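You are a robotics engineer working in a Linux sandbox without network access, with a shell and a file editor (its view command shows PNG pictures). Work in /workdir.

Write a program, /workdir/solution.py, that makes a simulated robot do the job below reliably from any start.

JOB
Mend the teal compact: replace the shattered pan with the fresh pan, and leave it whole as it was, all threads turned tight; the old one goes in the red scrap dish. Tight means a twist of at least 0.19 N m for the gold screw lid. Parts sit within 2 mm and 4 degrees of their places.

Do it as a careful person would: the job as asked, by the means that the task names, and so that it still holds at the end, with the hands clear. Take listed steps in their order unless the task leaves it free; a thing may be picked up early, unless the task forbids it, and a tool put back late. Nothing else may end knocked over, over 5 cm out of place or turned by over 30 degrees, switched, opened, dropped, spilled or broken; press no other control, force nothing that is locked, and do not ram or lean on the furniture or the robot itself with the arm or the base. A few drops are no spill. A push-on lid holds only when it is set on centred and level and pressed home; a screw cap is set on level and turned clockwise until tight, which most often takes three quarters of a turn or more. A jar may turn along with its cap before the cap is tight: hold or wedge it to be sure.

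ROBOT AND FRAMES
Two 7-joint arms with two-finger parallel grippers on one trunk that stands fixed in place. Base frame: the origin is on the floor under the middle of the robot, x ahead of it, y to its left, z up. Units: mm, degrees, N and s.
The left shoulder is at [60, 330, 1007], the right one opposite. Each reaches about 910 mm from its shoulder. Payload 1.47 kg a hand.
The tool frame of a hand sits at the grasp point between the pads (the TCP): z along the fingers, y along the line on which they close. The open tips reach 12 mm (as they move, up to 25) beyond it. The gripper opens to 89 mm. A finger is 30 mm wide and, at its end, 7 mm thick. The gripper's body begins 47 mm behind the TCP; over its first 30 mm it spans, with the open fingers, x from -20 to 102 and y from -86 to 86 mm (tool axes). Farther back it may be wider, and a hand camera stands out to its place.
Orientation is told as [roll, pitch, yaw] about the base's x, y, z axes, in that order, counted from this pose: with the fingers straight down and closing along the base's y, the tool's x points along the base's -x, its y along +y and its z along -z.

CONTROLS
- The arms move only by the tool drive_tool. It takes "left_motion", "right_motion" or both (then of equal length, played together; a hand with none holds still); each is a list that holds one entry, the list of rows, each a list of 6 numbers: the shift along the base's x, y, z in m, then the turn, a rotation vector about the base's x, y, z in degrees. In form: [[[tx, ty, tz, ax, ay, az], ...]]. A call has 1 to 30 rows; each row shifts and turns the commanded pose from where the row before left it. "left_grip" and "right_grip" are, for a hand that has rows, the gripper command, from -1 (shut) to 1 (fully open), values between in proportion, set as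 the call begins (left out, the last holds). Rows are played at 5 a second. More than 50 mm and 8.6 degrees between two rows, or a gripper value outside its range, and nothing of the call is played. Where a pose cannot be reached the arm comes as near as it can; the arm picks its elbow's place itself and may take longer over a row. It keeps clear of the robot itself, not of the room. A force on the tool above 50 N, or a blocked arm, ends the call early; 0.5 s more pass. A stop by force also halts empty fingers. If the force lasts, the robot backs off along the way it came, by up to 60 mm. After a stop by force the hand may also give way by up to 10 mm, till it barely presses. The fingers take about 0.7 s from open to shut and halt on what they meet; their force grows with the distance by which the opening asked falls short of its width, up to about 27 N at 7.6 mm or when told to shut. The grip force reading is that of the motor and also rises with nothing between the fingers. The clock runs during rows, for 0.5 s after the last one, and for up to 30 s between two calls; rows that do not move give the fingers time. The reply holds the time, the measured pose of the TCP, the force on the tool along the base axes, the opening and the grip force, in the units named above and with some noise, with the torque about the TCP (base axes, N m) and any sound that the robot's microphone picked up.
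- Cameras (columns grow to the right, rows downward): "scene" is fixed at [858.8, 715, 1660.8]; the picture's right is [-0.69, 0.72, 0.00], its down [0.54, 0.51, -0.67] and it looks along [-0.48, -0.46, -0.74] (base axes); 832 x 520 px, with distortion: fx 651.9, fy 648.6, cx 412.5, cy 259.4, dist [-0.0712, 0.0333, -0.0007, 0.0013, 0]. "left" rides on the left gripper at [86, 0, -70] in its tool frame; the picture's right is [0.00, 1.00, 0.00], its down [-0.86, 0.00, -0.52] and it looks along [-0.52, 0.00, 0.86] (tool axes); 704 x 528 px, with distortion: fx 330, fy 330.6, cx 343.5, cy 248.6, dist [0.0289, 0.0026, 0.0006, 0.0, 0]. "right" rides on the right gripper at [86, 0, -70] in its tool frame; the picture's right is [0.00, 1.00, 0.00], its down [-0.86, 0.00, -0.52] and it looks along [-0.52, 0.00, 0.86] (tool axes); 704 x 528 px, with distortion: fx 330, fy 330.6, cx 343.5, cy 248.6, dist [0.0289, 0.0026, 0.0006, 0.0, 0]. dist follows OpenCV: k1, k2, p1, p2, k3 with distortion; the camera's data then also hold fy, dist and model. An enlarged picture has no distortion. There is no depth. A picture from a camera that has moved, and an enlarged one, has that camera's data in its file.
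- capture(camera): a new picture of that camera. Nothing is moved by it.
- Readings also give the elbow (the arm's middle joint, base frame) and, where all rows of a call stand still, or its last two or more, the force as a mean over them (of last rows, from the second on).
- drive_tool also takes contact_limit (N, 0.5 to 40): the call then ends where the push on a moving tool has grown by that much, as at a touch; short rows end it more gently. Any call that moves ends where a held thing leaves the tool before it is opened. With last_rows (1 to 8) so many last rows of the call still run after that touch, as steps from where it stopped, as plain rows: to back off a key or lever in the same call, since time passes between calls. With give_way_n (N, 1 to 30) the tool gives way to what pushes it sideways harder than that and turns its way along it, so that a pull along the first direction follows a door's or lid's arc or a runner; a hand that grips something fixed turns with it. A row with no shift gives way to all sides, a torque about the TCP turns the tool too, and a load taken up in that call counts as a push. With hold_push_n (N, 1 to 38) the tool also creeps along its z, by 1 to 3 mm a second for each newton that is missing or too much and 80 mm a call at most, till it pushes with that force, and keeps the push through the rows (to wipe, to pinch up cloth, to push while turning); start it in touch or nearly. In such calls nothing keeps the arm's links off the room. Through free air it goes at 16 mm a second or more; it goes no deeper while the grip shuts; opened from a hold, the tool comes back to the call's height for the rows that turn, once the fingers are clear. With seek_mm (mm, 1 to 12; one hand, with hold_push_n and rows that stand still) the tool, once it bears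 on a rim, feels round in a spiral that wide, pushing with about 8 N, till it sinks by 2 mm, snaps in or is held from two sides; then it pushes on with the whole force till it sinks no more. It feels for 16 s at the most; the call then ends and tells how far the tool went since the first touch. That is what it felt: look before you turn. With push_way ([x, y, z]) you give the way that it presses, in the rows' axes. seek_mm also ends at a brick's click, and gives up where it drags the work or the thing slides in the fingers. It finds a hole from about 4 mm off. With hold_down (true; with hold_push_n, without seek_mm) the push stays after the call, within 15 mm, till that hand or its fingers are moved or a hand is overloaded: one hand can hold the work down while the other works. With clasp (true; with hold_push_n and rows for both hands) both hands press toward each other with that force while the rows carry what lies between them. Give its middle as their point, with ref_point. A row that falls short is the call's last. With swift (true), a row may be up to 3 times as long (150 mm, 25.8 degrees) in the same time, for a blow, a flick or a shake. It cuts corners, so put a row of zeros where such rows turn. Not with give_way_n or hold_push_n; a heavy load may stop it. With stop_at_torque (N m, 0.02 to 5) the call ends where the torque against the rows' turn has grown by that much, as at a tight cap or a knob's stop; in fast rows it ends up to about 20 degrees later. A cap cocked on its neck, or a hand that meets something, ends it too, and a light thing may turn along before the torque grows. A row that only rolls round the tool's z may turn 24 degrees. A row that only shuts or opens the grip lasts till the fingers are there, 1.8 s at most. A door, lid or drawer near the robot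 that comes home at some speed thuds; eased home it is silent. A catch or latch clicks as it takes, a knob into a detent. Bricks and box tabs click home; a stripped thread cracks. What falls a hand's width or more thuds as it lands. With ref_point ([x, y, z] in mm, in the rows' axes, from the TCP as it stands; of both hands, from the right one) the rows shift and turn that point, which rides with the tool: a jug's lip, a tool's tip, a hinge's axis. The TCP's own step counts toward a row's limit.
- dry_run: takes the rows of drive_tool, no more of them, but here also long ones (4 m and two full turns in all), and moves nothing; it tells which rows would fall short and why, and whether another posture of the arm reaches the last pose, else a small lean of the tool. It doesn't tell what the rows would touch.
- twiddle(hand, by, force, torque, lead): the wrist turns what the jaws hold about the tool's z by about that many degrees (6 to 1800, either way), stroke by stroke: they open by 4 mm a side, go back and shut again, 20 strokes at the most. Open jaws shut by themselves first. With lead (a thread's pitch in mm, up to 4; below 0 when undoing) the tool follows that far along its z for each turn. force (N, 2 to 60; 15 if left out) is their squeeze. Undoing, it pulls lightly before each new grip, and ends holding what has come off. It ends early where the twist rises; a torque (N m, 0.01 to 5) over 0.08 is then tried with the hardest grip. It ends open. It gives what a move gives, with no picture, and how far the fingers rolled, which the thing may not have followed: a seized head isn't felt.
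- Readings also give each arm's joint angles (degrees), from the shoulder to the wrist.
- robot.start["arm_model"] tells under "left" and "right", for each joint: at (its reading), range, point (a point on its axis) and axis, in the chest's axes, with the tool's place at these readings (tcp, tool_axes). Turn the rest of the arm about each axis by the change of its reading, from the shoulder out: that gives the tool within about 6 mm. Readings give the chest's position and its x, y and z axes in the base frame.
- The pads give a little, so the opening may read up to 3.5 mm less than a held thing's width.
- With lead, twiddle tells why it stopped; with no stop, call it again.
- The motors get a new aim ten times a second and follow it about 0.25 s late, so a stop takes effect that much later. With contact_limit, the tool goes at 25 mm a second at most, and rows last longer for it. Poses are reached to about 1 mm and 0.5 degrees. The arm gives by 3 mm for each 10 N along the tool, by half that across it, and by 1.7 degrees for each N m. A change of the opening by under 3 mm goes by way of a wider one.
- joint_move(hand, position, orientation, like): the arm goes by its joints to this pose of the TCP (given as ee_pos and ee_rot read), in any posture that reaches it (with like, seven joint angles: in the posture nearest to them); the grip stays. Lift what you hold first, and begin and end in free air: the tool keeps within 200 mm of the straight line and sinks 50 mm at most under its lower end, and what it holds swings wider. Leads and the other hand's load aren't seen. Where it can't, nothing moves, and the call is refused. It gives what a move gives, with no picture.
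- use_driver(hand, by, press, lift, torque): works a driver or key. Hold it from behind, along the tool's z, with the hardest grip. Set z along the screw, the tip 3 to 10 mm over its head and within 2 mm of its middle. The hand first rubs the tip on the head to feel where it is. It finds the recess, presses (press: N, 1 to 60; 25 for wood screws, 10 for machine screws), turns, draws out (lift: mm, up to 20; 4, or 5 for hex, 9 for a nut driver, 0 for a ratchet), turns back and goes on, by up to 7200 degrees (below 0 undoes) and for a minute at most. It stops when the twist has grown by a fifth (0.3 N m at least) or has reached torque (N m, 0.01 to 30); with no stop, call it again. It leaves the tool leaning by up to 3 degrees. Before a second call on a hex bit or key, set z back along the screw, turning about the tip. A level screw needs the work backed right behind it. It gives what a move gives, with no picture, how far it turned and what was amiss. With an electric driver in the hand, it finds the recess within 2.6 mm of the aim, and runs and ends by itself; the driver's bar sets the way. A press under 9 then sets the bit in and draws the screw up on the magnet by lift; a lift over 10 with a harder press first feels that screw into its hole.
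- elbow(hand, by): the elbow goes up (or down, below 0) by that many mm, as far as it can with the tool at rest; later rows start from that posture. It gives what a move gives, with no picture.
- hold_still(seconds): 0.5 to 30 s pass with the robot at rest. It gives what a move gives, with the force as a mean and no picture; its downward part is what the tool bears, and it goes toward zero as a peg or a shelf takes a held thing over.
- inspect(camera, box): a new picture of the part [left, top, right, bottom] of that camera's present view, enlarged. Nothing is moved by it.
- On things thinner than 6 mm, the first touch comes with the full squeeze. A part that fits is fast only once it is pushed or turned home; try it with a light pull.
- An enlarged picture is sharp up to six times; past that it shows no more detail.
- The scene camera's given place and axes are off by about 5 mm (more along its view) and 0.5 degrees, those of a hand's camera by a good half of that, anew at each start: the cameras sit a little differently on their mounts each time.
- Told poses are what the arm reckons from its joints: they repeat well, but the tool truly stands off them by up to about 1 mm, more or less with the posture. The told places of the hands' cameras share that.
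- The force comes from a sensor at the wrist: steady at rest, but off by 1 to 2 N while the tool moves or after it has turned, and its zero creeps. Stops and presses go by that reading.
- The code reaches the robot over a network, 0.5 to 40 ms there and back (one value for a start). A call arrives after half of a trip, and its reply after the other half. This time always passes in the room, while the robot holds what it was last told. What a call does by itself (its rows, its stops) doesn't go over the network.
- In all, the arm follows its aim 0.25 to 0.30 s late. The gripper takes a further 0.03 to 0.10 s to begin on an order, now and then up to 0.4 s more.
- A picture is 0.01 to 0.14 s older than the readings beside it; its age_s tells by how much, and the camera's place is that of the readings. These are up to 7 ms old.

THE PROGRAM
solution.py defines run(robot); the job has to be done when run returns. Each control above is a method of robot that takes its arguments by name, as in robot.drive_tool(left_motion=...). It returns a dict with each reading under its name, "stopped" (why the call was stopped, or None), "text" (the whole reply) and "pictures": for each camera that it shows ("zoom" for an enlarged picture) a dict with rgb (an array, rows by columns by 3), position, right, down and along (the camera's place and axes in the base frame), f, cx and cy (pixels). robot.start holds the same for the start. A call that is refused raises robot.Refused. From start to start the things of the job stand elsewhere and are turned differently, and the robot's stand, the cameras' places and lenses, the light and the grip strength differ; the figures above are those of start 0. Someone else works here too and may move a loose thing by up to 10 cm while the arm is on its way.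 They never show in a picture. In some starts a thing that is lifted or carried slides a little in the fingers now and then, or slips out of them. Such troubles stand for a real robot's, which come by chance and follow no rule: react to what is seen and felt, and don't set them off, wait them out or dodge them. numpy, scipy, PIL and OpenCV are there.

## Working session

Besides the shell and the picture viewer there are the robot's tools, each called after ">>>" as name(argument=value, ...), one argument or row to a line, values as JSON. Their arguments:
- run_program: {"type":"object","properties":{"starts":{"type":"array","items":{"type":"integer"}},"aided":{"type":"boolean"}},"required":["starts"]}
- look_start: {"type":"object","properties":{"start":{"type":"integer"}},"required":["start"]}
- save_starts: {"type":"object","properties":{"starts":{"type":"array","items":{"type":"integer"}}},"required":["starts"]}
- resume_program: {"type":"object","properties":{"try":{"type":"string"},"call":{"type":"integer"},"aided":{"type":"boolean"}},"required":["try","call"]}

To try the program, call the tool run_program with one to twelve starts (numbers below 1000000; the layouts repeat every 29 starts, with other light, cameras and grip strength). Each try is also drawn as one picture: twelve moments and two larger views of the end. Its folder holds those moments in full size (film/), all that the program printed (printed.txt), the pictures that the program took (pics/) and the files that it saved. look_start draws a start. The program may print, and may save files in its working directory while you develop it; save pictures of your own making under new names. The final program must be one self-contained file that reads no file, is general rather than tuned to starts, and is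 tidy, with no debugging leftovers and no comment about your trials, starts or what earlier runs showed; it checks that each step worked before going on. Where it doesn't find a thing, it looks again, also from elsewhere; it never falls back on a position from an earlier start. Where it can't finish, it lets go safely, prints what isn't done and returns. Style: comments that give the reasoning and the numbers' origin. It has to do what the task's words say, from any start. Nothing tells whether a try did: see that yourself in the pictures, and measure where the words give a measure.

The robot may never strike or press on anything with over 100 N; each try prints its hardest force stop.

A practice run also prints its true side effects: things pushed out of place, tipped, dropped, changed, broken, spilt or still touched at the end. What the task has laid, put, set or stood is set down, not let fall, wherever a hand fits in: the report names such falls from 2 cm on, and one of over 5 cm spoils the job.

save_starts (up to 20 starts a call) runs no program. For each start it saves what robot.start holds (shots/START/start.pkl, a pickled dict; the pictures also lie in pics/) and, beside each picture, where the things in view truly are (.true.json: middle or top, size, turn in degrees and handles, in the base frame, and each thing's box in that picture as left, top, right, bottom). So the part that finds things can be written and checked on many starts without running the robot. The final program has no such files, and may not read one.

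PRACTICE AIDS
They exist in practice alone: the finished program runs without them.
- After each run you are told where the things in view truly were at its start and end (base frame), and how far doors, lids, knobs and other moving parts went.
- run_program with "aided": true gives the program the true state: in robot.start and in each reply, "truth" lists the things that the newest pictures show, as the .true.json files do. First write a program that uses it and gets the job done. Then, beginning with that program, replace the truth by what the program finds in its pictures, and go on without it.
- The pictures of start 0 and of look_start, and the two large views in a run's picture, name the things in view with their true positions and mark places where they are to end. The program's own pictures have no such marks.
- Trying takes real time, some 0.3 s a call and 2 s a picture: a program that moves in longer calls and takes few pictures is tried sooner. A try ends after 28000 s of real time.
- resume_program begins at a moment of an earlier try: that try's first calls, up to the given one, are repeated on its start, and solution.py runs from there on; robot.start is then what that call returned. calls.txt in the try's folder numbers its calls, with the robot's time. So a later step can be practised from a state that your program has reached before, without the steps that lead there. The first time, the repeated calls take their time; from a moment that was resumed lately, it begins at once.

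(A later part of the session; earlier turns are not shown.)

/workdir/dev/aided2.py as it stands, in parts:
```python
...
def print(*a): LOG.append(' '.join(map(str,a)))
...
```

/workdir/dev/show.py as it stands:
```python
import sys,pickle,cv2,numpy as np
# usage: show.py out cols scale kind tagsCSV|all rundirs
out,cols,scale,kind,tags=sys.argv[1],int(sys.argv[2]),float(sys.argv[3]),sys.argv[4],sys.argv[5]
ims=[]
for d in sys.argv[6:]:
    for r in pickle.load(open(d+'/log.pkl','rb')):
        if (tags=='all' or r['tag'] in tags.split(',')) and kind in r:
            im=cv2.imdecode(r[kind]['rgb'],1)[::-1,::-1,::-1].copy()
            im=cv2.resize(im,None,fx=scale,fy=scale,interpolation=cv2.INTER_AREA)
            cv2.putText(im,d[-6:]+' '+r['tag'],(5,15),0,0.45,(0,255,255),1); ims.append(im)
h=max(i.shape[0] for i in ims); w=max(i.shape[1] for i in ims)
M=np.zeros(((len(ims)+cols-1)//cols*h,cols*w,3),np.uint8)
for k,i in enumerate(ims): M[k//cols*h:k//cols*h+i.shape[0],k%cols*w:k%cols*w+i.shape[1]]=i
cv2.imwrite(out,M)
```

>>> run_program(
  starts=[9,10,11,12,13,14,15,16,17,18,19,20],
  aided=true,
)

```text
start 9: the program ran to its end; ended at 117 s after 117 calls; force stops 0; side effects: none; picture: runs/014_start9/film.png
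truly, at the start (base frame, mm): fresh pan middle [628.0, 165.0, 780.0], turned -90.0 degrees; gold screw lid middle [628.0, 50.0, 786.0], turned -90.0 degrees; shattered pan middle [628.0, 50.0, 784.0], turned -90.0 degrees; scrap dish top [616.0, -75.0, 772.0], turned -90.0 degrees; red scrap dish middle [616.0, -75.0, 776.0], turned -90.0 degrees; small work board middle [588.0, 50.0, 767.0], turned -90.0 degrees; teal compact middle [628.0, 50.0, 775.0], turned -90.0 degrees
truly, at the end (base frame, mm): fresh pan middle [629.0, 50.0, 784.0], turned -91.0 degrees; gold screw lid middle [628.0, 50.0, 786.0], turned -113.0 degrees; shattered pan middle [617.0, -75.0, 777.0], turned -89.0 degrees; scrap dish top [616.0, -75.0, 772.0], turned -90.0 degrees; red scrap dish middle [616.0, -75.0, 776.0], turned -90.0 degrees; small work board middle [588.0, 50.0, 767.0], turned -90.0 degrees; teal compact middle [628.0, 50.0, 775.0], turned -91.0 degrees
truly, parts that move: palette lid turns from 0 (shut) to 180 (open) degrees: 180 at the start, 180 to 180 on the way, 180 at the end

start 10: the program ran to its end; ended at 132 s after 124 calls; force stops 0; side effects: none; picture: runs/014_start10/film.png
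truly, at the start (base frame, mm): fresh pan middle [628.0, 115.0, 780.0], turned -90.0 degrees; gold screw lid middle [628.0, 0.0, 786.0], turned -90.0 degrees; shattered pan middle [628.0, 0.0, 784.0], turned -90.0 degrees; scrap dish top [616.0, -125.0, 772.0], turned -90.0 degrees; red scrap dish middle [616.0, -125.0, 776.0], turned -90.0 degrees; small work board middle [588.0, 0.0, 767.0], turned -90.0 degrees; teal compact middle [628.0, 0.0, 775.0], turned -90.0 degrees
truly, at the end (base frame, mm): fresh pan middle [627.0, 1.0, 784.0], turned -92.0 degrees; gold screw lid middle [627.0, 1.0, 786.0], turned -111.0 degrees; shattered pan middle [616.0, -124.0, 777.0], turned -89.0 degrees; scrap dish top [615.0, -124.0, 772.0], turned -90.0 degrees; red scrap dish middle [615.0, -124.0, 776.0], turned -90.0 degrees; small work board middle [587.0, 1.0, 767.0], turned -90.0 degrees
truly, parts that move: palette lid turns from 0 (shut) to 180 (open) degrees: 180 at the start, 180 to 180 on the way, 180 at the end

start 11: the program ran to its end; ended at 135 s after 123 calls; force stops 0; side effects: none; picture: runs/014_start11/film.png
truly, at the start (base frame, mm): fresh pan middle [678.0, 115.0, 780.0], turned -90.0 degrees; gold screw lid middle [678.0, 0.0, 786.0], turned -90.0 degrees; shattered pan middle [678.0, 0.0, 784.0], turned -90.0 degrees; scrap dish top [666.0, -125.0, 772.0], turned -90.0 degrees; red scrap dish middle [666.0, -125.0, 776.0], turned -90.0 degrees; small work board middle [638.0, 0.0, 767.0], turned -90.0 degrees; teal compact middle [678.0, 0.0, 775.0], turned -90.0 degrees
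truly, at the end (base frame, mm): fresh pan middle [679.0, 0.0, 784.0], turned -90.0 degrees; gold screw lid middle [678.0, 0.0, 786.0], turned -109.0 degrees; shattered pan middle [666.0, -125.0, 777.0], turned -90.0 degrees; scrap dish top [666.0, -125.0, 772.0], turned -90.0 degrees; red scrap dish middle [666.0, -125.0, 776.0], turned -90.0 degrees
truly, parts that move: palette lid turns from 0 (shut) to 180 (open) degrees: 180 at the start, 180 to 180 on the way, 180 at the end

start 12: the program ran to its end; ended at 118 s after 118 calls; force stops 0; side effects: none; picture: runs/014_start12/film.png
truly, at the start (base frame, mm): fresh pan middle [678.0, 215.0, 780.0], turned -90.0 degrees; gold screw lid middle [678.0, 100.0, 786.0], turned -90.0 degrees; shattered pan middle [678.0, 100.0, 784.0], turned -90.0 degrees; scrap dish top [666.0, -25.0, 772.0], turned -90.0 degrees; red scrap dish middle [666.0, -25.0, 776.0], turned -90.0 degrees; small work board middle [638.0, 100.0, 767.0], turned -90.0 degrees; teal compact middle [678.0, 100.0, 775.0], turned -90.0 degrees
truly, at the end (base frame, mm): fresh pan middle [678.0, 100.0, 784.0], turned -92.0 degrees; gold screw lid middle [678.0, 100.0, 786.0], turned -114.0 degrees; shattered pan middle [666.0, -25.0, 777.0], turned -89.0 degrees; scrap dish top [666.0, -25.0, 772.0], turned -90.0 degrees; small work board middle [638.0, 100.0, 767.0], turned -90.0 degrees; teal compact middle [678.0, 100.0, 775.0], turned -91.0 degrees
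truly, parts that move: palette lid turns from 0 (shut) to 180 (open) degrees: 180 at the start, 180 to 180 on the way, 180 at the end

start 13: the program ran to its end; ended at 134 s after 123 calls; force stops 0; side effects: none; picture: runs/014_start13/film.png
truly, at the start (base frame, mm): fresh pan middle [678.0, 65.0, 780.0], turned -90.0 degrees; gold screw lid middle [678.0, -50.0, 786.0], turned -90.0 degrees; shattered pan middle [678.0, -50.0, 784.0], turned -90.0 degrees; scrap dish top [666.0, -175.0, 772.0], turned -90.0 degrees; red scrap dish middle [666.0, -175.0, 776.0], turned -90.0 degrees; small work board middle [638.0, -50.0, 767.0], turned -90.0 degrees; teal compact middle [678.0, -50.0, 775.0], turned -90.0 degrees
truly, at the end (base frame, mm): fresh pan middle [678.0, -50.0, 784.0], turned -92.0 degrees; gold screw lid middle [678.0, -50.0, 786.0], turned -112.0 degrees; shattered pan middle [666.0, -174.0, 777.0], turned -89.0 degrees; scrap dish top [666.0, -175.0, 772.0], turned -90.0 degrees; red scrap dish middle [666.0, -175.0, 776.0], turned -90.0 degrees; small work board middle [638.0, -50.0, 767.0], turned -90.0 degrees; teal compact middle [678.0, -50.0, 775.0], turned -91.0 degrees
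truly, parts that move: palette lid turns from 0 (shut) to 180 (open) degrees: 180 at the start, 180 to 180 on the way, 180 at the end

start 14: the program ran to its end; ended at 122 s after 117 calls; force stops 0; side effects: none; picture: runs/014_start14/film.png
truly, at the start (base frame, mm): fresh pan middle [628.0, 65.0, 780.0], turned -90.0 degrees; gold screw lid middle [628.0, -50.0, 786.0], turned -90.0 degrees; shattered pan middle [628.0, -50.0, 784.0], turned -90.0 degrees; scrap dish top [616.0, -175.0, 772.0], turned -90.0 degrees; red scrap dish middle [616.0, -175.0, 776.0], turned -90.0 degrees; small work board middle [588.0, -50.0, 767.0], turned -90.0 degrees; teal compact middle [628.0, -50.0, 775.0], turned -90.0 degrees
truly, at the end (base frame, mm): fresh pan middle [629.0, -49.0, 784.0], turned -89.0 degrees; gold screw lid middle [629.0, -49.0, 786.0], turned -110.0 degrees; shattered pan middle [617.0, -174.0, 777.0], turned -91.0 degrees; scrap dish top [617.0, -174.0, 772.0], turned -90.0 degrees; red scrap dish middle [617.0, -174.0, 776.0], turned -90.0 degrees; small work board middle [589.0, -49.0, 767.0], turned -90.0 degrees; teal compact middle [629.0, -49.0, 775.0], turned -91.0 degrees
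truly, parts that move: palette lid turns from 0 (shut) to 180 (open) degrees: 180 at the start, 180 to 180 on the way, 180 at the end

start 15: the program ran to its end; ended at 122 s after 118 calls; force stops 0; side effects: none; picture: runs/014_start15/film.png
truly, at the start (base frame, mm): fresh pan middle [628.0, 165.0, 780.0], turned -90.0 degrees; gold screw lid middle [628.0, 50.0, 786.0], turned -90.0 degrees; shattered pan middle [628.0, 50.0, 784.0], turned -90.0 degrees; scrap dish top [616.0, -75.0, 772.0], turned -90.0 degrees; small work board middle [588.0, 50.0, 767.0], turned -90.0 degrees; teal compact middle [628.0, 50.0, 775.0], turned -90.0 degrees; red scrap dish middle [616.0, -75.0, 776.0], turned -90.0 degrees
truly, at the end (base frame, mm): fresh pan middle [629.0, 49.0, 784.0], turned -92.0 degrees; gold screw lid middle [628.0, 50.0, 786.0], turned -117.0 degrees; shattered pan middle [617.0, -75.0, 777.0], turned -90.0 degrees; scrap dish top [616.0, -75.0, 772.0], turned -90.0 degrees; red scrap dish middle [616.0, -75.0, 776.0], turned -90.0 degrees; small work board middle [588.0, 50.0, 767.0], turned -90.0 degrees; teal compact middle [628.0, 50.0, 775.0], turned -91.0 degrees
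truly, parts that move: palette lid turns from 0 (shut) to 180 (open) degrees: 180 at the start, 180 to 180 on the way, 180 at the end

start 16: the program ran to its end; ended at 137 s after 123 calls; force stops 0; side effects: none; picture: runs/014_start16/film.png
truly, at the start (base frame, mm): fresh pan middle [628.0, 115.0, 780.0], turned -90.0 degrees; gold screw lid middle [628.0, 0.0, 786.0], turned -90.0 degrees; shattered pan middle [628.0, 0.0, 784.0], turned -90.0 degrees; scrap dish top [616.0, -125.0, 772.0], turned -90.0 degrees; red scrap dish middle [616.0, -125.0, 776.0], turned -90.0 degrees; small work board middle [588.0, 0.0, 767.0], turned -90.0 degrees; teal compact middle [628.0, 0.0, 775.0], turned -90.0 degrees
truly, at the end (base frame, mm): fresh pan middle [627.0, 1.0, 784.0], turned -90.0 degrees; gold screw lid middle [627.0, 1.0, 786.0], turned -111.0 degrees; shattered pan middle [616.0, -123.0, 777.0], turned -90.0 degrees; scrap dish top [615.0, -124.0, 772.0], turned -90.0 degrees; red scrap dish middle [615.0, -124.0, 776.0], turned -90.0 degrees; small work board middle [587.0, 1.0, 767.0], turned -90.0 degrees
truly, parts that move: palette lid turns from 0 (shut) to 180 (open) degrees: 180 at the start, 180 to 180 on the way, 180 at the end

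start 17: the program ran to its end; ended at 138 s after 124 calls; force stops 0; side effects: none; picture: runs/014_start17/film.png
truly, at the start (base frame, mm): fresh pan middle [678.0, 115.0, 780.0], turned -90.0 degrees; gold screw lid middle [678.0, 0.0, 786.0], turned -90.0 degrees; shattered pan middle [678.0, 0.0, 784.0], turned -90.0 degrees; scrap dish top [666.0, -125.0, 772.0], turned -90.0 degrees; red scrap dish middle [666.0, -125.0, 776.0], turned -90.0 degrees; small work board middle [638.0, 0.0, 767.0], turned -90.0 degrees; teal compact middle [678.0, 0.0, 775.0], turned -90.0 degrees
truly, at the end (base frame, mm): fresh pan middle [678.0, -1.0, 784.0], turned -91.0 degrees; gold screw lid middle [678.0, -1.0, 786.0], turned -112.0 degrees; shattered pan middle [666.0, -125.0, 777.0], turned -89.0 degrees; scrap dish top [666.0, -126.0, 772.0], turned -90.0 degrees; red scrap dish middle [666.0, -126.0, 776.0], turned -90.0 degrees
truly, parts that move: palette lid turns from 0 (shut) to 180 (open) degrees: 180 at the start, 180 to 180 on the way, 180 at the end

start 18: the program ran to its end; ended at 120 s after 119 calls; force stops 0; side effects: none; picture: runs/014_start18/film.png
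truly, at the start (base frame, mm): fresh pan middle [628.0, 65.0, 780.0], turned -90.0 degrees; gold screw lid middle [628.0, -50.0, 786.0], turned -90.0 degrees; shattered pan middle [628.0, -50.0, 784.0], turned -90.0 degrees; scrap dish top [616.0, -175.0, 772.0], turned -90.0 degrees; small work board middle [588.0, -50.0, 767.0], turned -90.0 degrees; teal compact middle [628.0, -50.0, 775.0], turned -90.0 degrees; red scrap dish middle [616.0, -175.0, 776.0], turned -90.0 degrees
truly, at the end (base frame, mm): fresh pan middle [628.0, -50.0, 784.0], turned -92.0 degrees; gold screw lid middle [628.0, -50.0, 786.0], turned -114.0 degrees; shattered pan middle [616.0, -175.0, 777.0], turned -89.0 degrees; scrap dish top [616.0, -175.0, 772.0], turned -90.0 degrees; red scrap dish middle [616.0, -175.0, 776.0], turned -90.0 degrees; small work board middle [588.0, -50.0, 767.0], turned -90.0 degrees; teal compact middle [628.0, -50.0, 775.0], turned -91.0 degrees
truly, parts that move: palette lid turns from 0 (shut) to 180 (open) degrees: 180 at the start, 180 to 180 on the way, 180 at the end

start 19: the program ran to its end; ended at 115 s after 117 calls; force stops 0; side effects: none; picture: runs/014_start19/film.png
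truly, at the start (base frame, mm): fresh pan middle [628.0, 165.0, 780.0], turned -90.0 degrees; gold screw lid middle [628.0, 50.0, 786.0], turned -90.0 degrees; shattered pan middle [628.0, 50.0, 784.0], turned -90.0 degrees; scrap dish top [616.0, -75.0, 772.0], turned -90.0 degrees; red scrap dish middle [616.0, -75.0, 776.0], turned -90.0 degrees; small work board middle [588.0, 50.0, 767.0], turned -90.0 degrees; teal compact middle [628.0, 50.0, 775.0], turned -90.0 degrees
truly, at the end (base frame, mm): fresh pan middle [628.0, 50.0, 784.0], turned -90.0 degrees; gold screw lid middle [628.0, 50.0, 786.0], turned -112.0 degrees; shattered pan middle [616.0, -75.0, 777.0], turned -90.0 degrees; scrap dish top [616.0, -75.0, 772.0], turned -90.0 degrees; red scrap dish middle [616.0, -75.0, 776.0], turned -90.0 degrees; small work board middle [588.0, 50.0, 767.0], turned -90.0 degrees; teal compact middle [628.0, 50.0, 775.0], turned -91.0 degrees
truly, parts that move: palette lid turns from 0 (shut) to 180 (open) degrees: 180 at the start, 180 to 180 on the way, 180 at the end

start 20: the program ran to its end; ended at 138 s after 125 calls; force stops 0; side effects: none; picture: runs/014_start20/film.png
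truly, at the start (base frame, mm): fresh pan middle [628.0, 115.0, 780.0], turned -90.0 degrees; gold screw lid middle [628.0, 0.0, 786.0], turned -90.0 degrees; shattered pan middle [628.0, 0.0, 784.0], turned -90.0 degrees; scrap dish top [616.0, -125.0, 772.0], turned -90.0 degrees; red scrap dish middle [616.0, -125.0, 776.0], turned -90.0 degrees; teal compact middle [628.0, 0.0, 775.0], turned -90.0 degrees; small work board middle [588.0, 0.0, 767.0], turned -90.0 degrees; paper towel middle [823.0, -305.0, 761.0], its own corners [[802.0, -227.0, 764.0], [747.0, -333.0, 760.0], [845.0, -383.0, 760.0], [899.0, -277.0, 761.0]], 100% lying open; sticky note middle [816.0, -116.0, 773.0], its own corners [[778.0, -81.0, 774.0], [781.0, -154.0, 772.0], [854.0, -151.0, 772.0], [851.0, -77.0, 774.0]], 100% lying open; pan tamper middle [850.0, -445.0, 789.0], turned -75.0 degrees; peach highlighter pan middle [792.0, -46.0, 771.0], turned -87.0 degrees; palette lid middle [841.0, -108.0, 770.0], turned to 180.0 degrees (shut 0.0, open 180.0); sticky note middle [868.0, -113.0, 773.0], its own corners [[829.0, -79.0, 774.0], [833.0, -152.0, 772.0], [907.0, -147.0, 772.0], [902.0, -74.0, 775.0]], 100% lying open; copper highlighter pan middle [823.0, -44.0, 771.0], turned -87.0 degrees; highlighter palette middle [838.0, -44.0, 770.0], turned -87.0 degrees
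truly, at the end (base frame, mm): fresh pan middle [628.0, -1.0, 784.0], turned -92.0 degrees; gold screw lid middle [628.0, 0.0, 786.0], turned -112.0 degrees; shattered pan middle [617.0, -125.0, 777.0], turned -89.0 degrees; scrap dish top [616.0, -125.0, 772.0], turned -90.0 degrees; red scrap dish middle [616.0, -125.0, 776.0], turned -90.0 degrees; small work board middle [588.0, 0.0, 767.0], turned -90.0 degrees
truly, parts that move: palette lid turns from 0 (shut) to 180 (open) degrees: 180 at the start, 180 to 180 on the way, 180 at the end
```

```bash
cd /workdir && grep -l -E "MOVED|LOST|AGAIN" runs/014*/log.txt; cat > dev/dist.py <<'E'
import sys,pickle,numpy as np
from scipy.spatial.transform import Rotation as Rot
np.set_printoptions(suppress=True,precision=1)
for d in sys.argv[1:]:
    L=pickle.load(open(d+'/log.pkl','rb')); out=[]; prev=None; po=None
    for r in L:
        t=r['tag']
        n='gold screw lid' if t.startswith('lid') else 'shattered pan' if t.startswith('old') else 'fresh pan' if t.startswith('fresh') else None
        held=n and t not in('lid_on','lid','old','fresh') and not t.endswith('left')
        if prev:
            for k,T in r['truth'].items():
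                if k in prev['truth'] and not (held and k==n):
                    dd=np.array(T['centre'])-prev['truth'][k]['centre']
                    if np.linalg.norm(dd[:2])>3: out.append(f'{t}: {k} moved {dd}')
        if held:
            T=r['truth'][n]; o=Rot.from_euler('xyz',r['rot'],degrees=True).inv().apply(np.array(T['centre'])-r['pos'])
            if po is not None and not t.endswith('grip') and (np.linalg.norm(o-po)>1.8 or T['tilt']>4): out.append(f"{t} slid {o-po} t{T['tilt']}")
            po=o
        prev=r
    print(d,out)
E
python3 dev/dist.py runs/01[234]*
```

```text
runs/012_start0 ['lid_park slid [ 1.9 -0.4  0. ] t0', 'seat: gold screw lid moved [10. 29.  0.]']
runs/012_start1 ['lid_held slid [1.4 0.  3.5] t0']
runs/013_start2 []
runs/013_start3 ['lid_held slid [-1.3 -1.2 -0.6] t0']
runs/013_start5 []
runs/013_start6 ['lid_held slid [-1.7  1.2  0.1] t0', 'lid_park slid [ 0.2 -2.3 -3.6] t1']
runs/013_start7 []
runs/013_start8 []
runs/014_start10 []
runs/014_start11 []
runs/014_start12 ['lid_park slid [ 1.3  1.4 -1.2] t1']
runs/014_start13 []
runs/014_start14 []
runs/014_start15 []
runs/014_start16 []
runs/014_start17 ['lid_held slid [ 1.5 -0.2 -1.3] t0', 'lid_park slid [-0.4  1.7  0.8] t0']
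runs/014_start18 []
runs/014_start19 []
runs/014_start20 []
runs/014_start9 []
```

```bash
cd /workdir && python3 dev/show.py /tmp/a.png 4 0.68 zoom lid_on,lid,lid_held runs/014_start{10,12,13}; python3 - <<'E'
import pickle
L=pickle.load(open('/workdir/runs/014_start10/log.pkl','rb'))
for k in ('wide','zoom'): print({a:b for a,b in L[1][k].items() if a!='rgb'})
print(L[1]['pos'],L[1]['rot'],L[1]['gap'])
S=pickle.load(open('/workdir/shots/3/start.pkl','rb')); print(S.keys()); print({a:b for a,b in S['pictures']['scene'].items() if a!='rgb'})
E
```

```text
{'position': array([671. ,  73. , 910.2]), 'right': array([ 0.8632, -0.5048, -0.0033]), 'down': array([-0.4303, -0.7391,  0.5183]), 'along': array([-0.264 , -0.4459, -0.8552]), 'f': 330.0, 'cx': 343.5, 'cy': 248.6, 'fy': 330.6, 'dist': array([0.0289, 0.0026, 0.0006, 0.    , 0.    ]), 'model': 'radial', 'age_s': 0.029}
{'position': array([671. ,  73.1, 910.1]), 'right': array([ 0.863 , -0.5051, -0.0034]), 'down': array([-0.4304, -0.7391,  0.5182]), 'along': array([-0.2642, -0.4457, -0.8553]), 'f': 660.7, 'cx': 352.9, 'cy': 218.4, 'age_s': 0.036}
[628.4  -1.  840.6] [-0.1, -0.1, -120.3] 88.9
dict_keys(['stopped', 'text', 'time_s', 'left_ee_pos', 'left_ee_rot', 'left_ft_force', 'left_torque', 'left_finger_gap', 'left_gripper_force', 'left_joint angles', 'left_elbow', 'right_ee_pos', 'right_ee_rot', 'right_ft_force', 'right_torque', 'right_finger_gap', 'right_gripper_force', 'right_joint angles', 'right_elbow', 'chest position', 'chest axes', 'pictures', 'arm_model'])
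{'position': array([1015.8,  272.2, 1449. ]), 'right': array([-0.373 ,  0.9278,  0.    ]), 'down': array([ 0.6167,  0.2479, -0.7472]), 'along': array([-0.6932, -0.2787, -0.6646]), 'f': 584.3, 'cx': 412.5, 'cy': 259.4, 'fy': 581.4, 'dist': array([-0.0712,  0.0333, -0.0007,  0.0013,  0.    ]), 'model': 'radial', 'age_s': 0.065}
```

View /tmp/a.png

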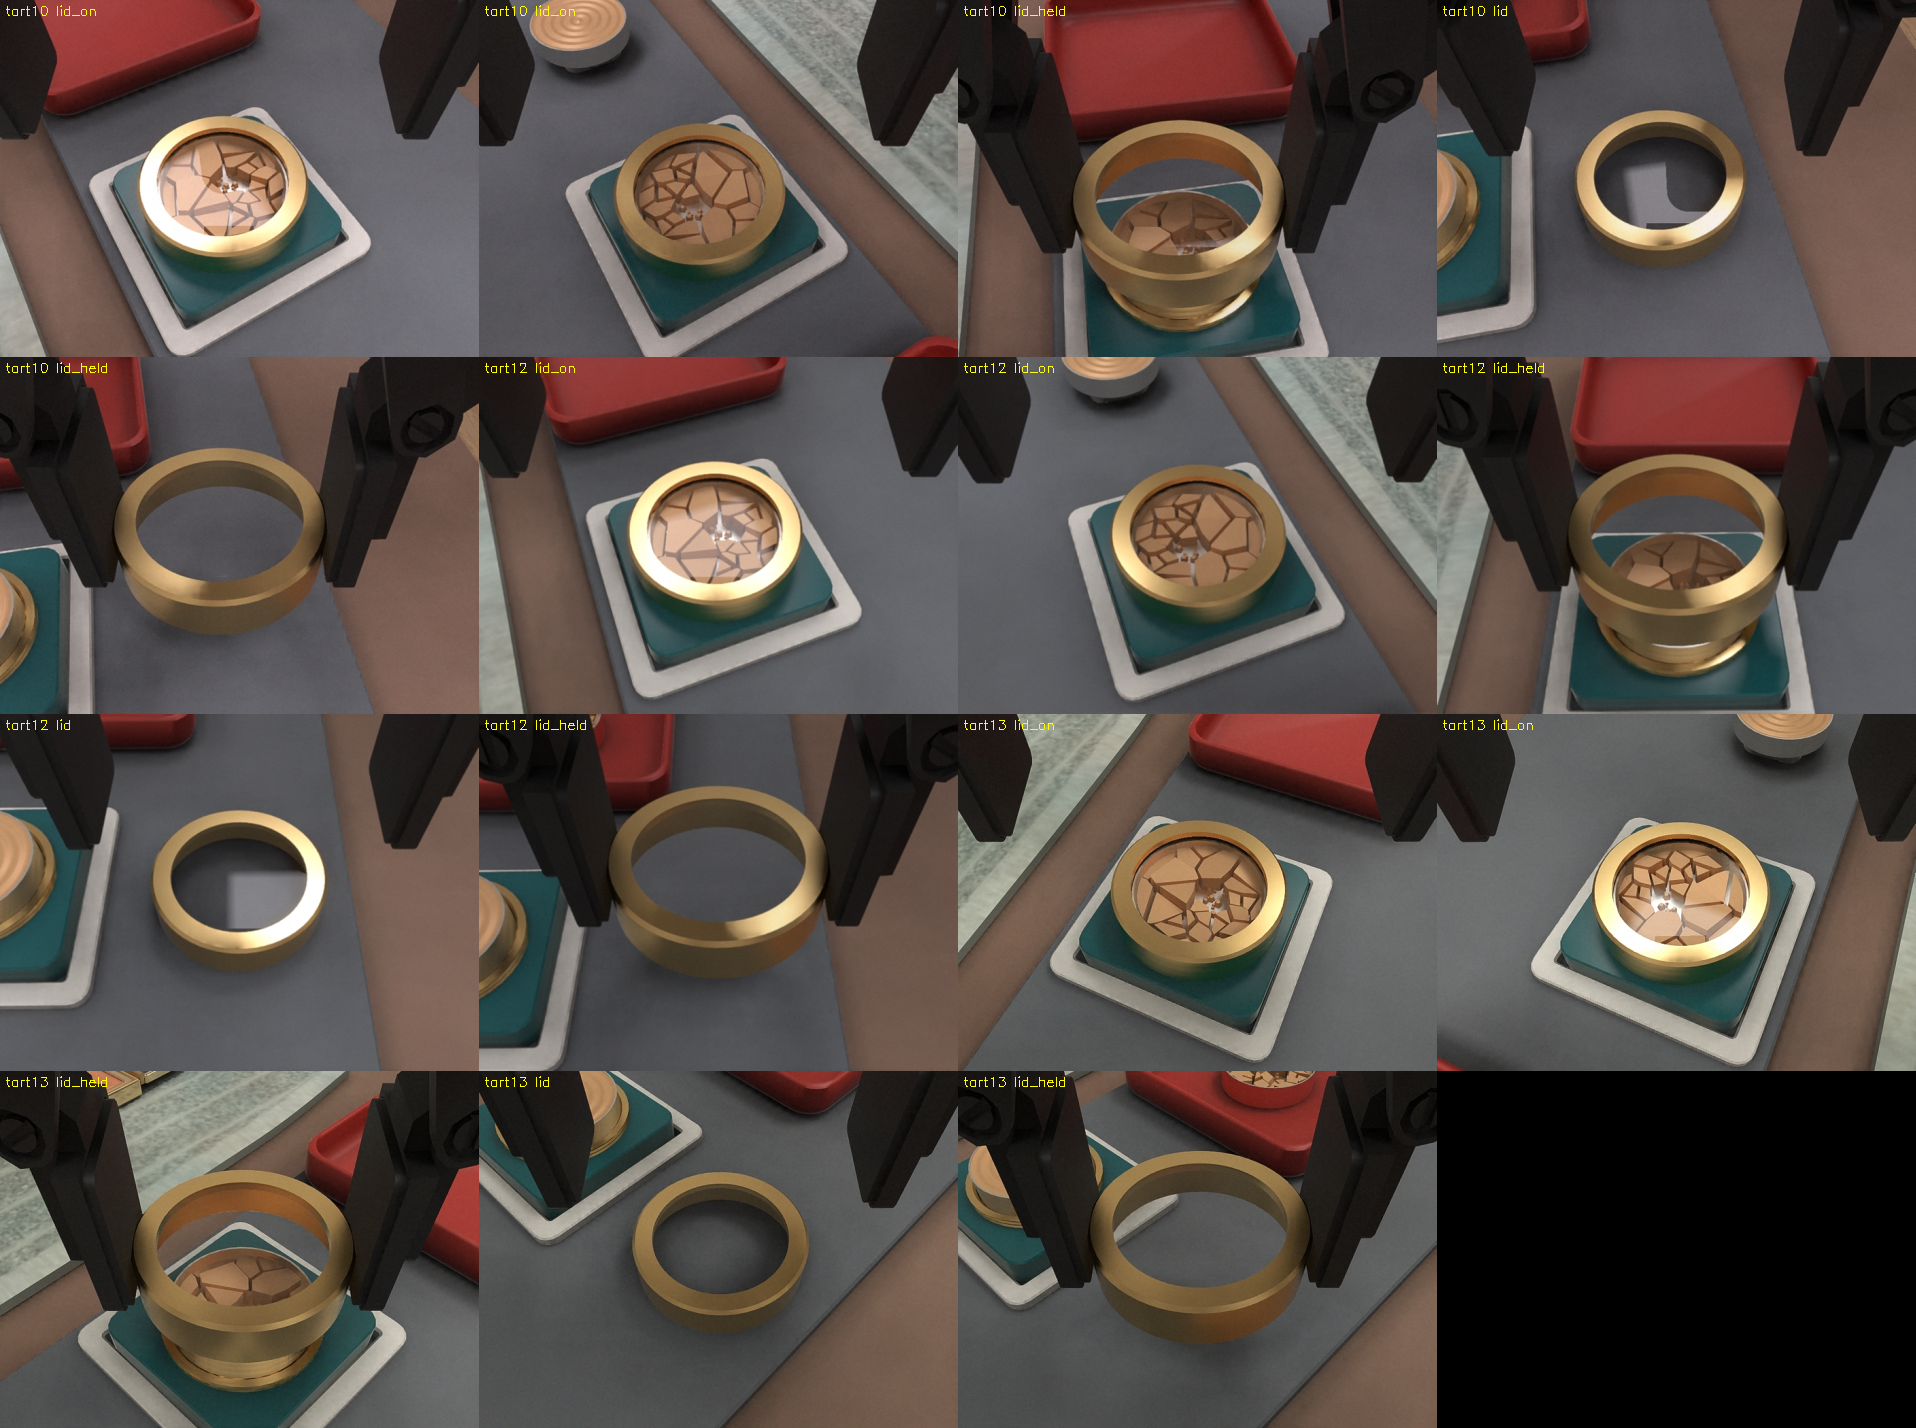

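```bash
cd /workdir && python3 dev/show.py /tmp/a.png 4 0.68 zoom old,seat,fresh,fresh_held,fresh_put,fresh_put_left,old_put_left,old_put runs/014_start{11,16}
```

```text
(no output)
```

View /tmp/a.png

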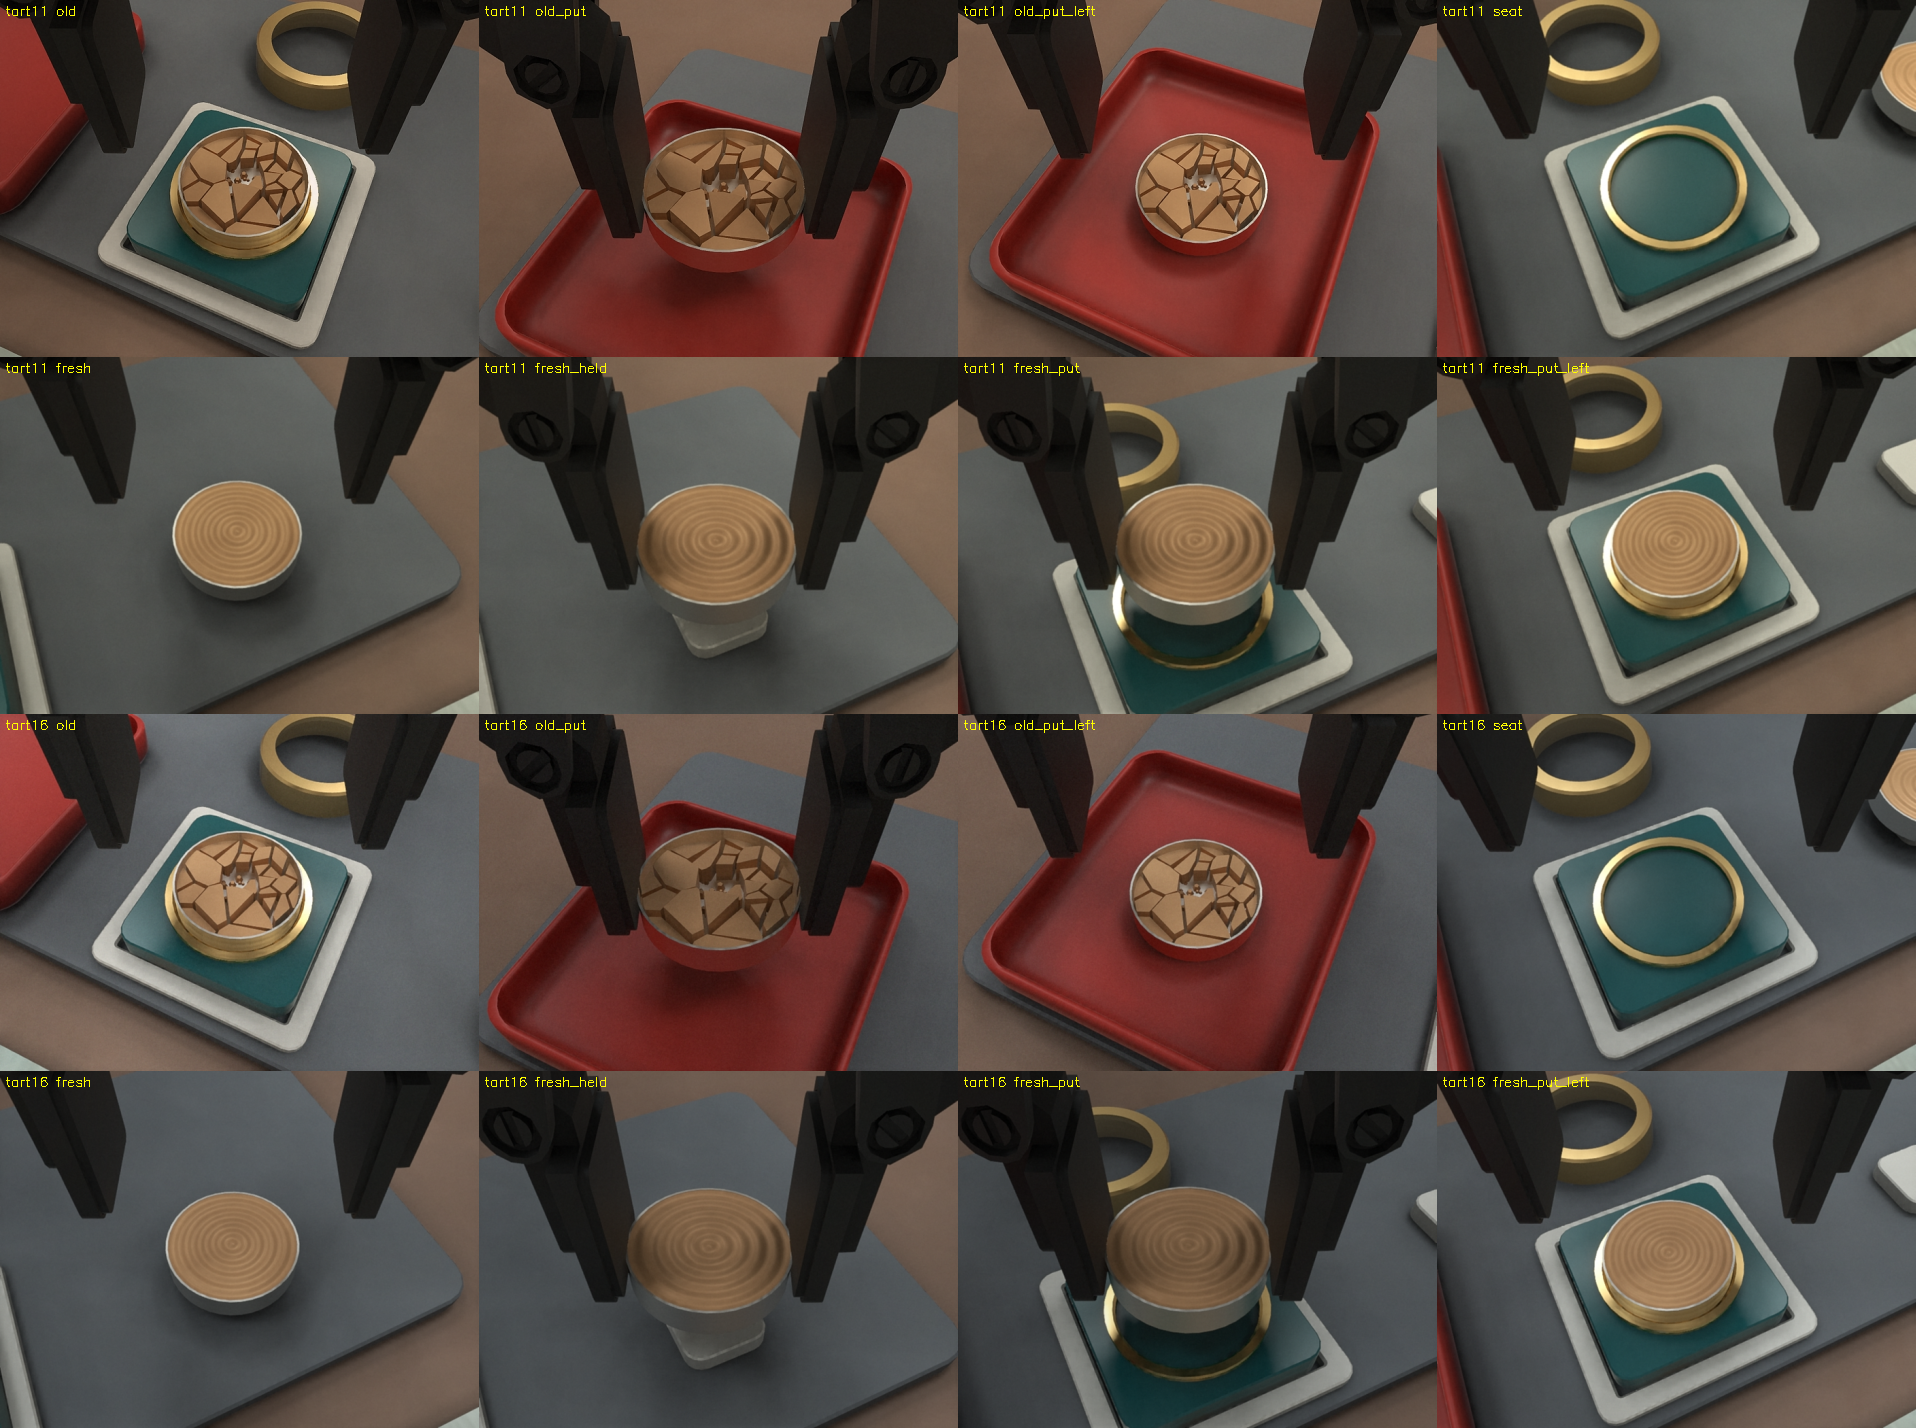

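```bash
cd /workdir && cat > dev/vis.py <<'E'
import math
import cv2
import numpy as np
from scipy.spatial.transform import Rotation
UP = np.array([0., 0., 1.])
OUTLINES = {
    'lid': [(21.5, 0, 180), (27.5, 0, 180), (28.5, 1, 120), (28.5, 14, 60)],
    'pan': [(22, 0, 180), (21.3, 0, 180), (22, 10, 60)],
    'collar': [(23, 0, 180), (26, 0, 180)],
}
def unit(v):
    return v / np.linalg.norm(v, axis=-1, keepdims=True)
class View:
    def __init__(self, picture, shift=0.0):
        self.rgb = cv2.GaussianBlur(picture['rgb'].astype(np.float32), (0, 0), 0.8)
        self.eye = np.array(picture['position']) + shift
        self.axes = np.array([picture['right'], picture['down'], picture['along']])
        self.focal = np.array([picture['f'], picture.get('fy', picture['f'])])
        self.middle = np.array([picture['cx'], picture['cy']])
        self.dist = picture.get('dist', np.zeros(5))
    def pixel(self, points):
        c = (points - self.eye) @ self.axes.T
        x, y = np.clip(np.moveaxis(c[..., :2] / np.maximum(c[..., 2:], 1), -1, 0), -2, 2)
        k1, k2, p1, p2, k3 = self.dist
        r2 = x * x + y * y
        k = 1 + r2 * (k1 + r2 * (k2 + r2 * k3))
        u = x * k + 2 * p1 * x * y + p2 * (r2 + 2 * x * x)
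        v = y * k + 2 * p2 * x * y + p1 * (r2 + 2 * y * y)
        return np.stack([u, v], -1) * self.focal + self.middle
    def sample(self, pixels):
        return cv2.remap(self.rgb, pixels.astype(np.float32), None, cv2.INTER_LINEAR, borderValue=(np.nan,) * 3)
    def colours(self, points):
        return self.sample(self.pixel(points))

def circle(top, axis, eye, radius, depth=0.0, span=180):
    near = unit(np.cross(axis, np.cross(eye - top, axis)))
    a = np.radians(np.arange(1.5 - span, span, 3))[:, None]
    out = np.cos(a) * near + np.sin(a) * np.cross(axis, near)
    return top - depth * axis + radius * out, np.cross(axis, out)

def fit(view, shape, top, axis=UP, free=5, windows=(2.5, 2, 1.5, 1, .7, .5, .35, .25, .2, .2), dbg=None):
    top, axis = np.array(top, float), np.array(axis, float)
    for window in windows:
        arcs = [circle(top, axis, view.eye, *edge) for edge in OUTLINES[shape]]
        points, tangents = (np.vstack(part) for part in zip(*arcs))
        px = view.pixel(points)
        normal = unit(view.pixel(points + tangents) - px)[:, ::-1] * [1, -1]
        scale = view.focal[0] / ((top - view.eye) @ view.axes[2])
        sigma = max(window * scale, 0.8)
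        steps = np.arange(-math.ceil(2.5 * sigma) - 2, math.ceil(2.5 * sigma) + 3)
        strip = np.sqrt(view.sample(px[:, None] + steps[:, None] * normal[:, None]))
        slope = np.nan_to_num(np.linalg.norm(np.diff(strip, axis=1), axis=2))
        a, b, c = slope[:, :-2], slope[:, 1:-1], slope[:, 2:]
        peak = (b > a) & (b >= c)
        offset = steps[1:-2] + 0.5 + 0.5 * (c - a) / np.where(peak, 2 * b - a - c, 1)
        weight = peak * b**2 / (b**2 + 0.25**2) * np.exp(-0.5 * (offset / sigma) ** 2)
        best = weight.argmax(1)[:, None]
        offset, weight = (np.take_along_axis(v, best, 1)[:, 0] for v in (offset, weight))
        moves = [*np.eye(3), *(np.cross(e, points - top) / 25 for e in np.eye(3)[:2])][:free]
        J = np.stack([((view.pixel(points + 0.1 * m) - px) * normal).sum(1) / 0.1 for m in moves], 1)
        step = np.zeros(5)
        step[:free] = np.linalg.solve(J.T * weight @ J + scale**2 * 0.05 * np.eye(free), J.T @ (weight * offset))
        top = top + step[:3]
        axis = Rotation.from_rotvec([*step[3:] / 25, 0]).apply(axis)
    if dbg is not None: dbg.update(px=px, normal=normal, offset=offset, weight=weight, scale=scale, n=[len(a[0]) for a in arcs], points=points)
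    return top, axis, weight.mean()
E
cat > dev/data.py <<'E'
import pickle,glob,cv2,numpy as np
from scipy.spatial.transform import Rotation as Rot
np.set_printoptions(suppress=True,precision=2,linewidth=200)
RUNS=sorted(glob.glob('/workdir/runs/01[234]_*'))
def load(d):
    L=pickle.load(open(d+'/log.pkl','rb'))
    for r in L:
        r['R']=Rot.from_euler('xyz',r['rot'],degrees=True)
    return L
def pic(r,k):
    p=dict(r[k]); p['rgb']=cv2.imdecode(p['rgb'],1); return p
NM={'lid':('gold screw lid',7),'old':('shattered pan',5),'fresh':('fresh pan',5),'collar':('teal compact',7)}
def true(r,k):
    n,h=NM[k]; return np.array(r['truth'][n]['centre'],float)+[0,0,h]
def subject(r):
    t=r['tag']
    if t in('over',): return None
    if t=='seat': return 'collar'
    if t=='done' or t.startswith('lid'): return 'lid'
    return t.split('_')[0]
E
cat > dev/t1.py <<'E'
import sys; sys.path.insert(0,'/workdir/dev')
from data import *; from vis import *
import collections
res=collections.defaultdict(list)
for d in RUNS[:]:
    L=load(d); E=collections.defaultdict(list)
    for r in L:
        k=subject(r)
        if not k: continue
        v=View(pic(r,'zoom')); T=true(r,k); sh='pan' if k in('old','fresh') else k
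        best=None
        for dx in(-3,0,3):
            for dy in (-3,0,3):
                t,a,q=fit(v,sh,T+[dx,dy,0],free=3,windows=(2,1.5,1,.7))
                if best is None or q>best[2]: best=(t,a,q)
        t,a,q=fit(v,sh,best[0],windows=(1,.7,.5,.35,.25,.2,.2))
        e=r['R'].inv().apply(t-T)
        E[r['side']].append((r['tag'],e,a,q,r['truth'][NM[k][0]]['tilt']))
    for s,l in E.items():
        m=np.median([x[1] for x in l],0); print(d[-8:],s,m)
        for tag,e,a,q,tt in l: res[tag].append([*(e-m),np.degrees(np.arccos(a[2]))-tt,q])
for t,x in res.items():
    x=np.array(x); print(f'{t:15}',np.median(x,0),x.std(0),np.abs(x[:,:4]).max(0),x[:,4].min().round(2))
E
time python3 dev/t1.py
```

```text
2_start0 left [ 1.06 -1.21  1.72]
2_start1 right [ 1.98 -0.41 -5.84]
2_start1 left [-1.27  0.78  1.46]
3_start2 right [ 3.05 -2.64 -5.25]
3_start3 left [ 5.93  0.26 -7.14]
3_start5 left [ 3.96 -2.4  -4.23]
3_start5 right [-0.92  2.51  2.11]
3_start6 left [-1.67 -3.45 -0.37]
3_start7 right [-2.91  3.49  3.6 ]
3_start7 left [-0.95  2.69 -0.98]
3_start8 right [-1.41  0.9  -4.41]
_start10 left [-1.25  3.32 -3.8 ]
_start10 right [-1.54 -4.16  1.94]
_start11 left [ 0.7   0.75 -4.31]
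_start11 right [-2.03 -1.99 -2.65]
_start12 left [0.82 0.48 0.26]
_start13 right [ 1.37 -1.02 -0.21]
_start13 left [-0.51  2.53  1.34]
_start14 right [-2.05  1.8   2.65]
_start15 left [-2.04  1.75 -1.16]
_start16 left [-1.99  2.43  1.12]
_start16 right [ 1.9   0.18 -1.07]
_start17 left [ 4.49  0.01 -3.44]
_start17 right [-3.44 -0.39  2.19]
_start18 right [ 3.65  0.78 -7.65]
_start19 left [-1.82 -0.35 -1.93]
_start20 left [-4.28 -1.92  3.84]
_start20 right [ 1.71  2.49 -5.36]
4_start9 left [ 5.38  0.94 -2.76]
lid_on          [ 0.02 -0.05 -0.25  0.73  0.66] [1.04 1.14 0.36 0.24 0.08] [2.53 4.36 1.57 1.36] 0.21
lid_on_grip     [ 0.   -0.31 -0.12  0.48  0.65] [1.35 1.19 1.22 0.43 0.1 ] [3.07 2.26 4.36 1.98] 0.28
lid_held        [0.07 0.19 0.11 0.48 0.64] [1.74 1.09 1.7  0.67 0.08] [5.44 2.98 6.96 3.03] 0.35
lid_park        [ 0.01 -0.05  0.02  0.54  0.63] [0.56 0.29 1.08 0.49 0.09] [1.53 0.58 4.71 2.19] 0.22
lid_park_left   [-0.14 -0.09 -0.11  0.57  0.61] [0.54 0.71 0.3  0.18 0.09] [1.1  2.76 0.73 0.95] 0.2
old             [-0.    0.17  0.14  1.3   0.75] [0.5  0.31 0.68 0.67 0.1 ] [1.02 0.63 1.81 2.25] 0.54
old_grip        [0.02 0.   0.   0.68 0.73] [0.51 0.32 0.33 0.74 0.05] [1.13 0.87 0.89 3.25] 0.61
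old_held        [-0.01  0.01  0.03  0.68  0.79] [0.42 0.28 0.48 0.54 0.05] [0.91 0.68 1.71 2.6 ] 0.6
old_put         [ 0.2   0.17 -0.16  0.64  0.74] [1.45 0.61 1.86 1.1  0.1 ] [5.21 1.59 7.12 4.09] 0.4
old_put_left    [-0.13 -0.03  0.03  0.67  0.77] [0.54 0.41 0.42 0.44 0.08] [1.11 1.04 1.39 2.29] 0.51
seat            [ 0.06 -0.19 -0.26  0.67  0.7 ] [1.85 0.72 2.36 1.65 0.17] [4.74 1.79 7.13 6.22] 0.29
fresh           [-0.    0.03  0.13  0.49  0.87] [1.07 0.69 1.38 0.56 0.06] [4.59 2.92 6.16 2.93] 0.61
fresh_grip      [-0.29 -0.21  0.21  0.04  0.78] [0.47 0.41 0.4  0.37 0.11] [1.16 1.06 1.44 0.77] 0.29
fresh_held      [-0.31  0.06  0.4  -0.05  0.73] [0.51 0.42 0.6  0.48 0.1 ] [1.4  1.16 2.05 1.57] 0.3
fresh_put       [0.08 0.06 0.07 0.02 0.79] [0.39 0.58 0.3  0.71 0.11] [0.87 1.26 0.81 2.49] 0.3
fresh_put_left  [-0.24  0.03  0.13  0.54  0.81] [0.82 0.41 1.09 0.47 0.12] [3.   1.1  4.22 1.76] 0.32
lid             [ 0.02 -0.05 -0.37  0.46  0.65] [1.26 1.12 0.48 0.2  0.03] [2.59 2.66 2.09 0.91] 0.59
lid_grip        [ 0.18  0.43 -0.16  0.45  0.64] [1.24 0.85 0.46 0.17 0.02] [2.9  2.31 1.87 0.79] 0.56
lid_over        [0.24 0.02 0.19 0.49 0.66] [2.25 1.04 2.29 0.95 0.1 ] [7.24 2.85 8.76 3.96] 0.35
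lid_set         [0.25 0.11 0.39 0.45 0.67] [1.6  0.86 0.86 0.43 0.07] [4.98 2.04 3.7  2.17] 0.37
done            [-0.12 -0.27 -0.1   0.67  0.67] [0.57 0.9  0.29 0.3  0.09] [1.14 3.74 0.55 1.69] 0.29
real	1m0.068s
user	0m57.471s
sys	0m0.361s
```

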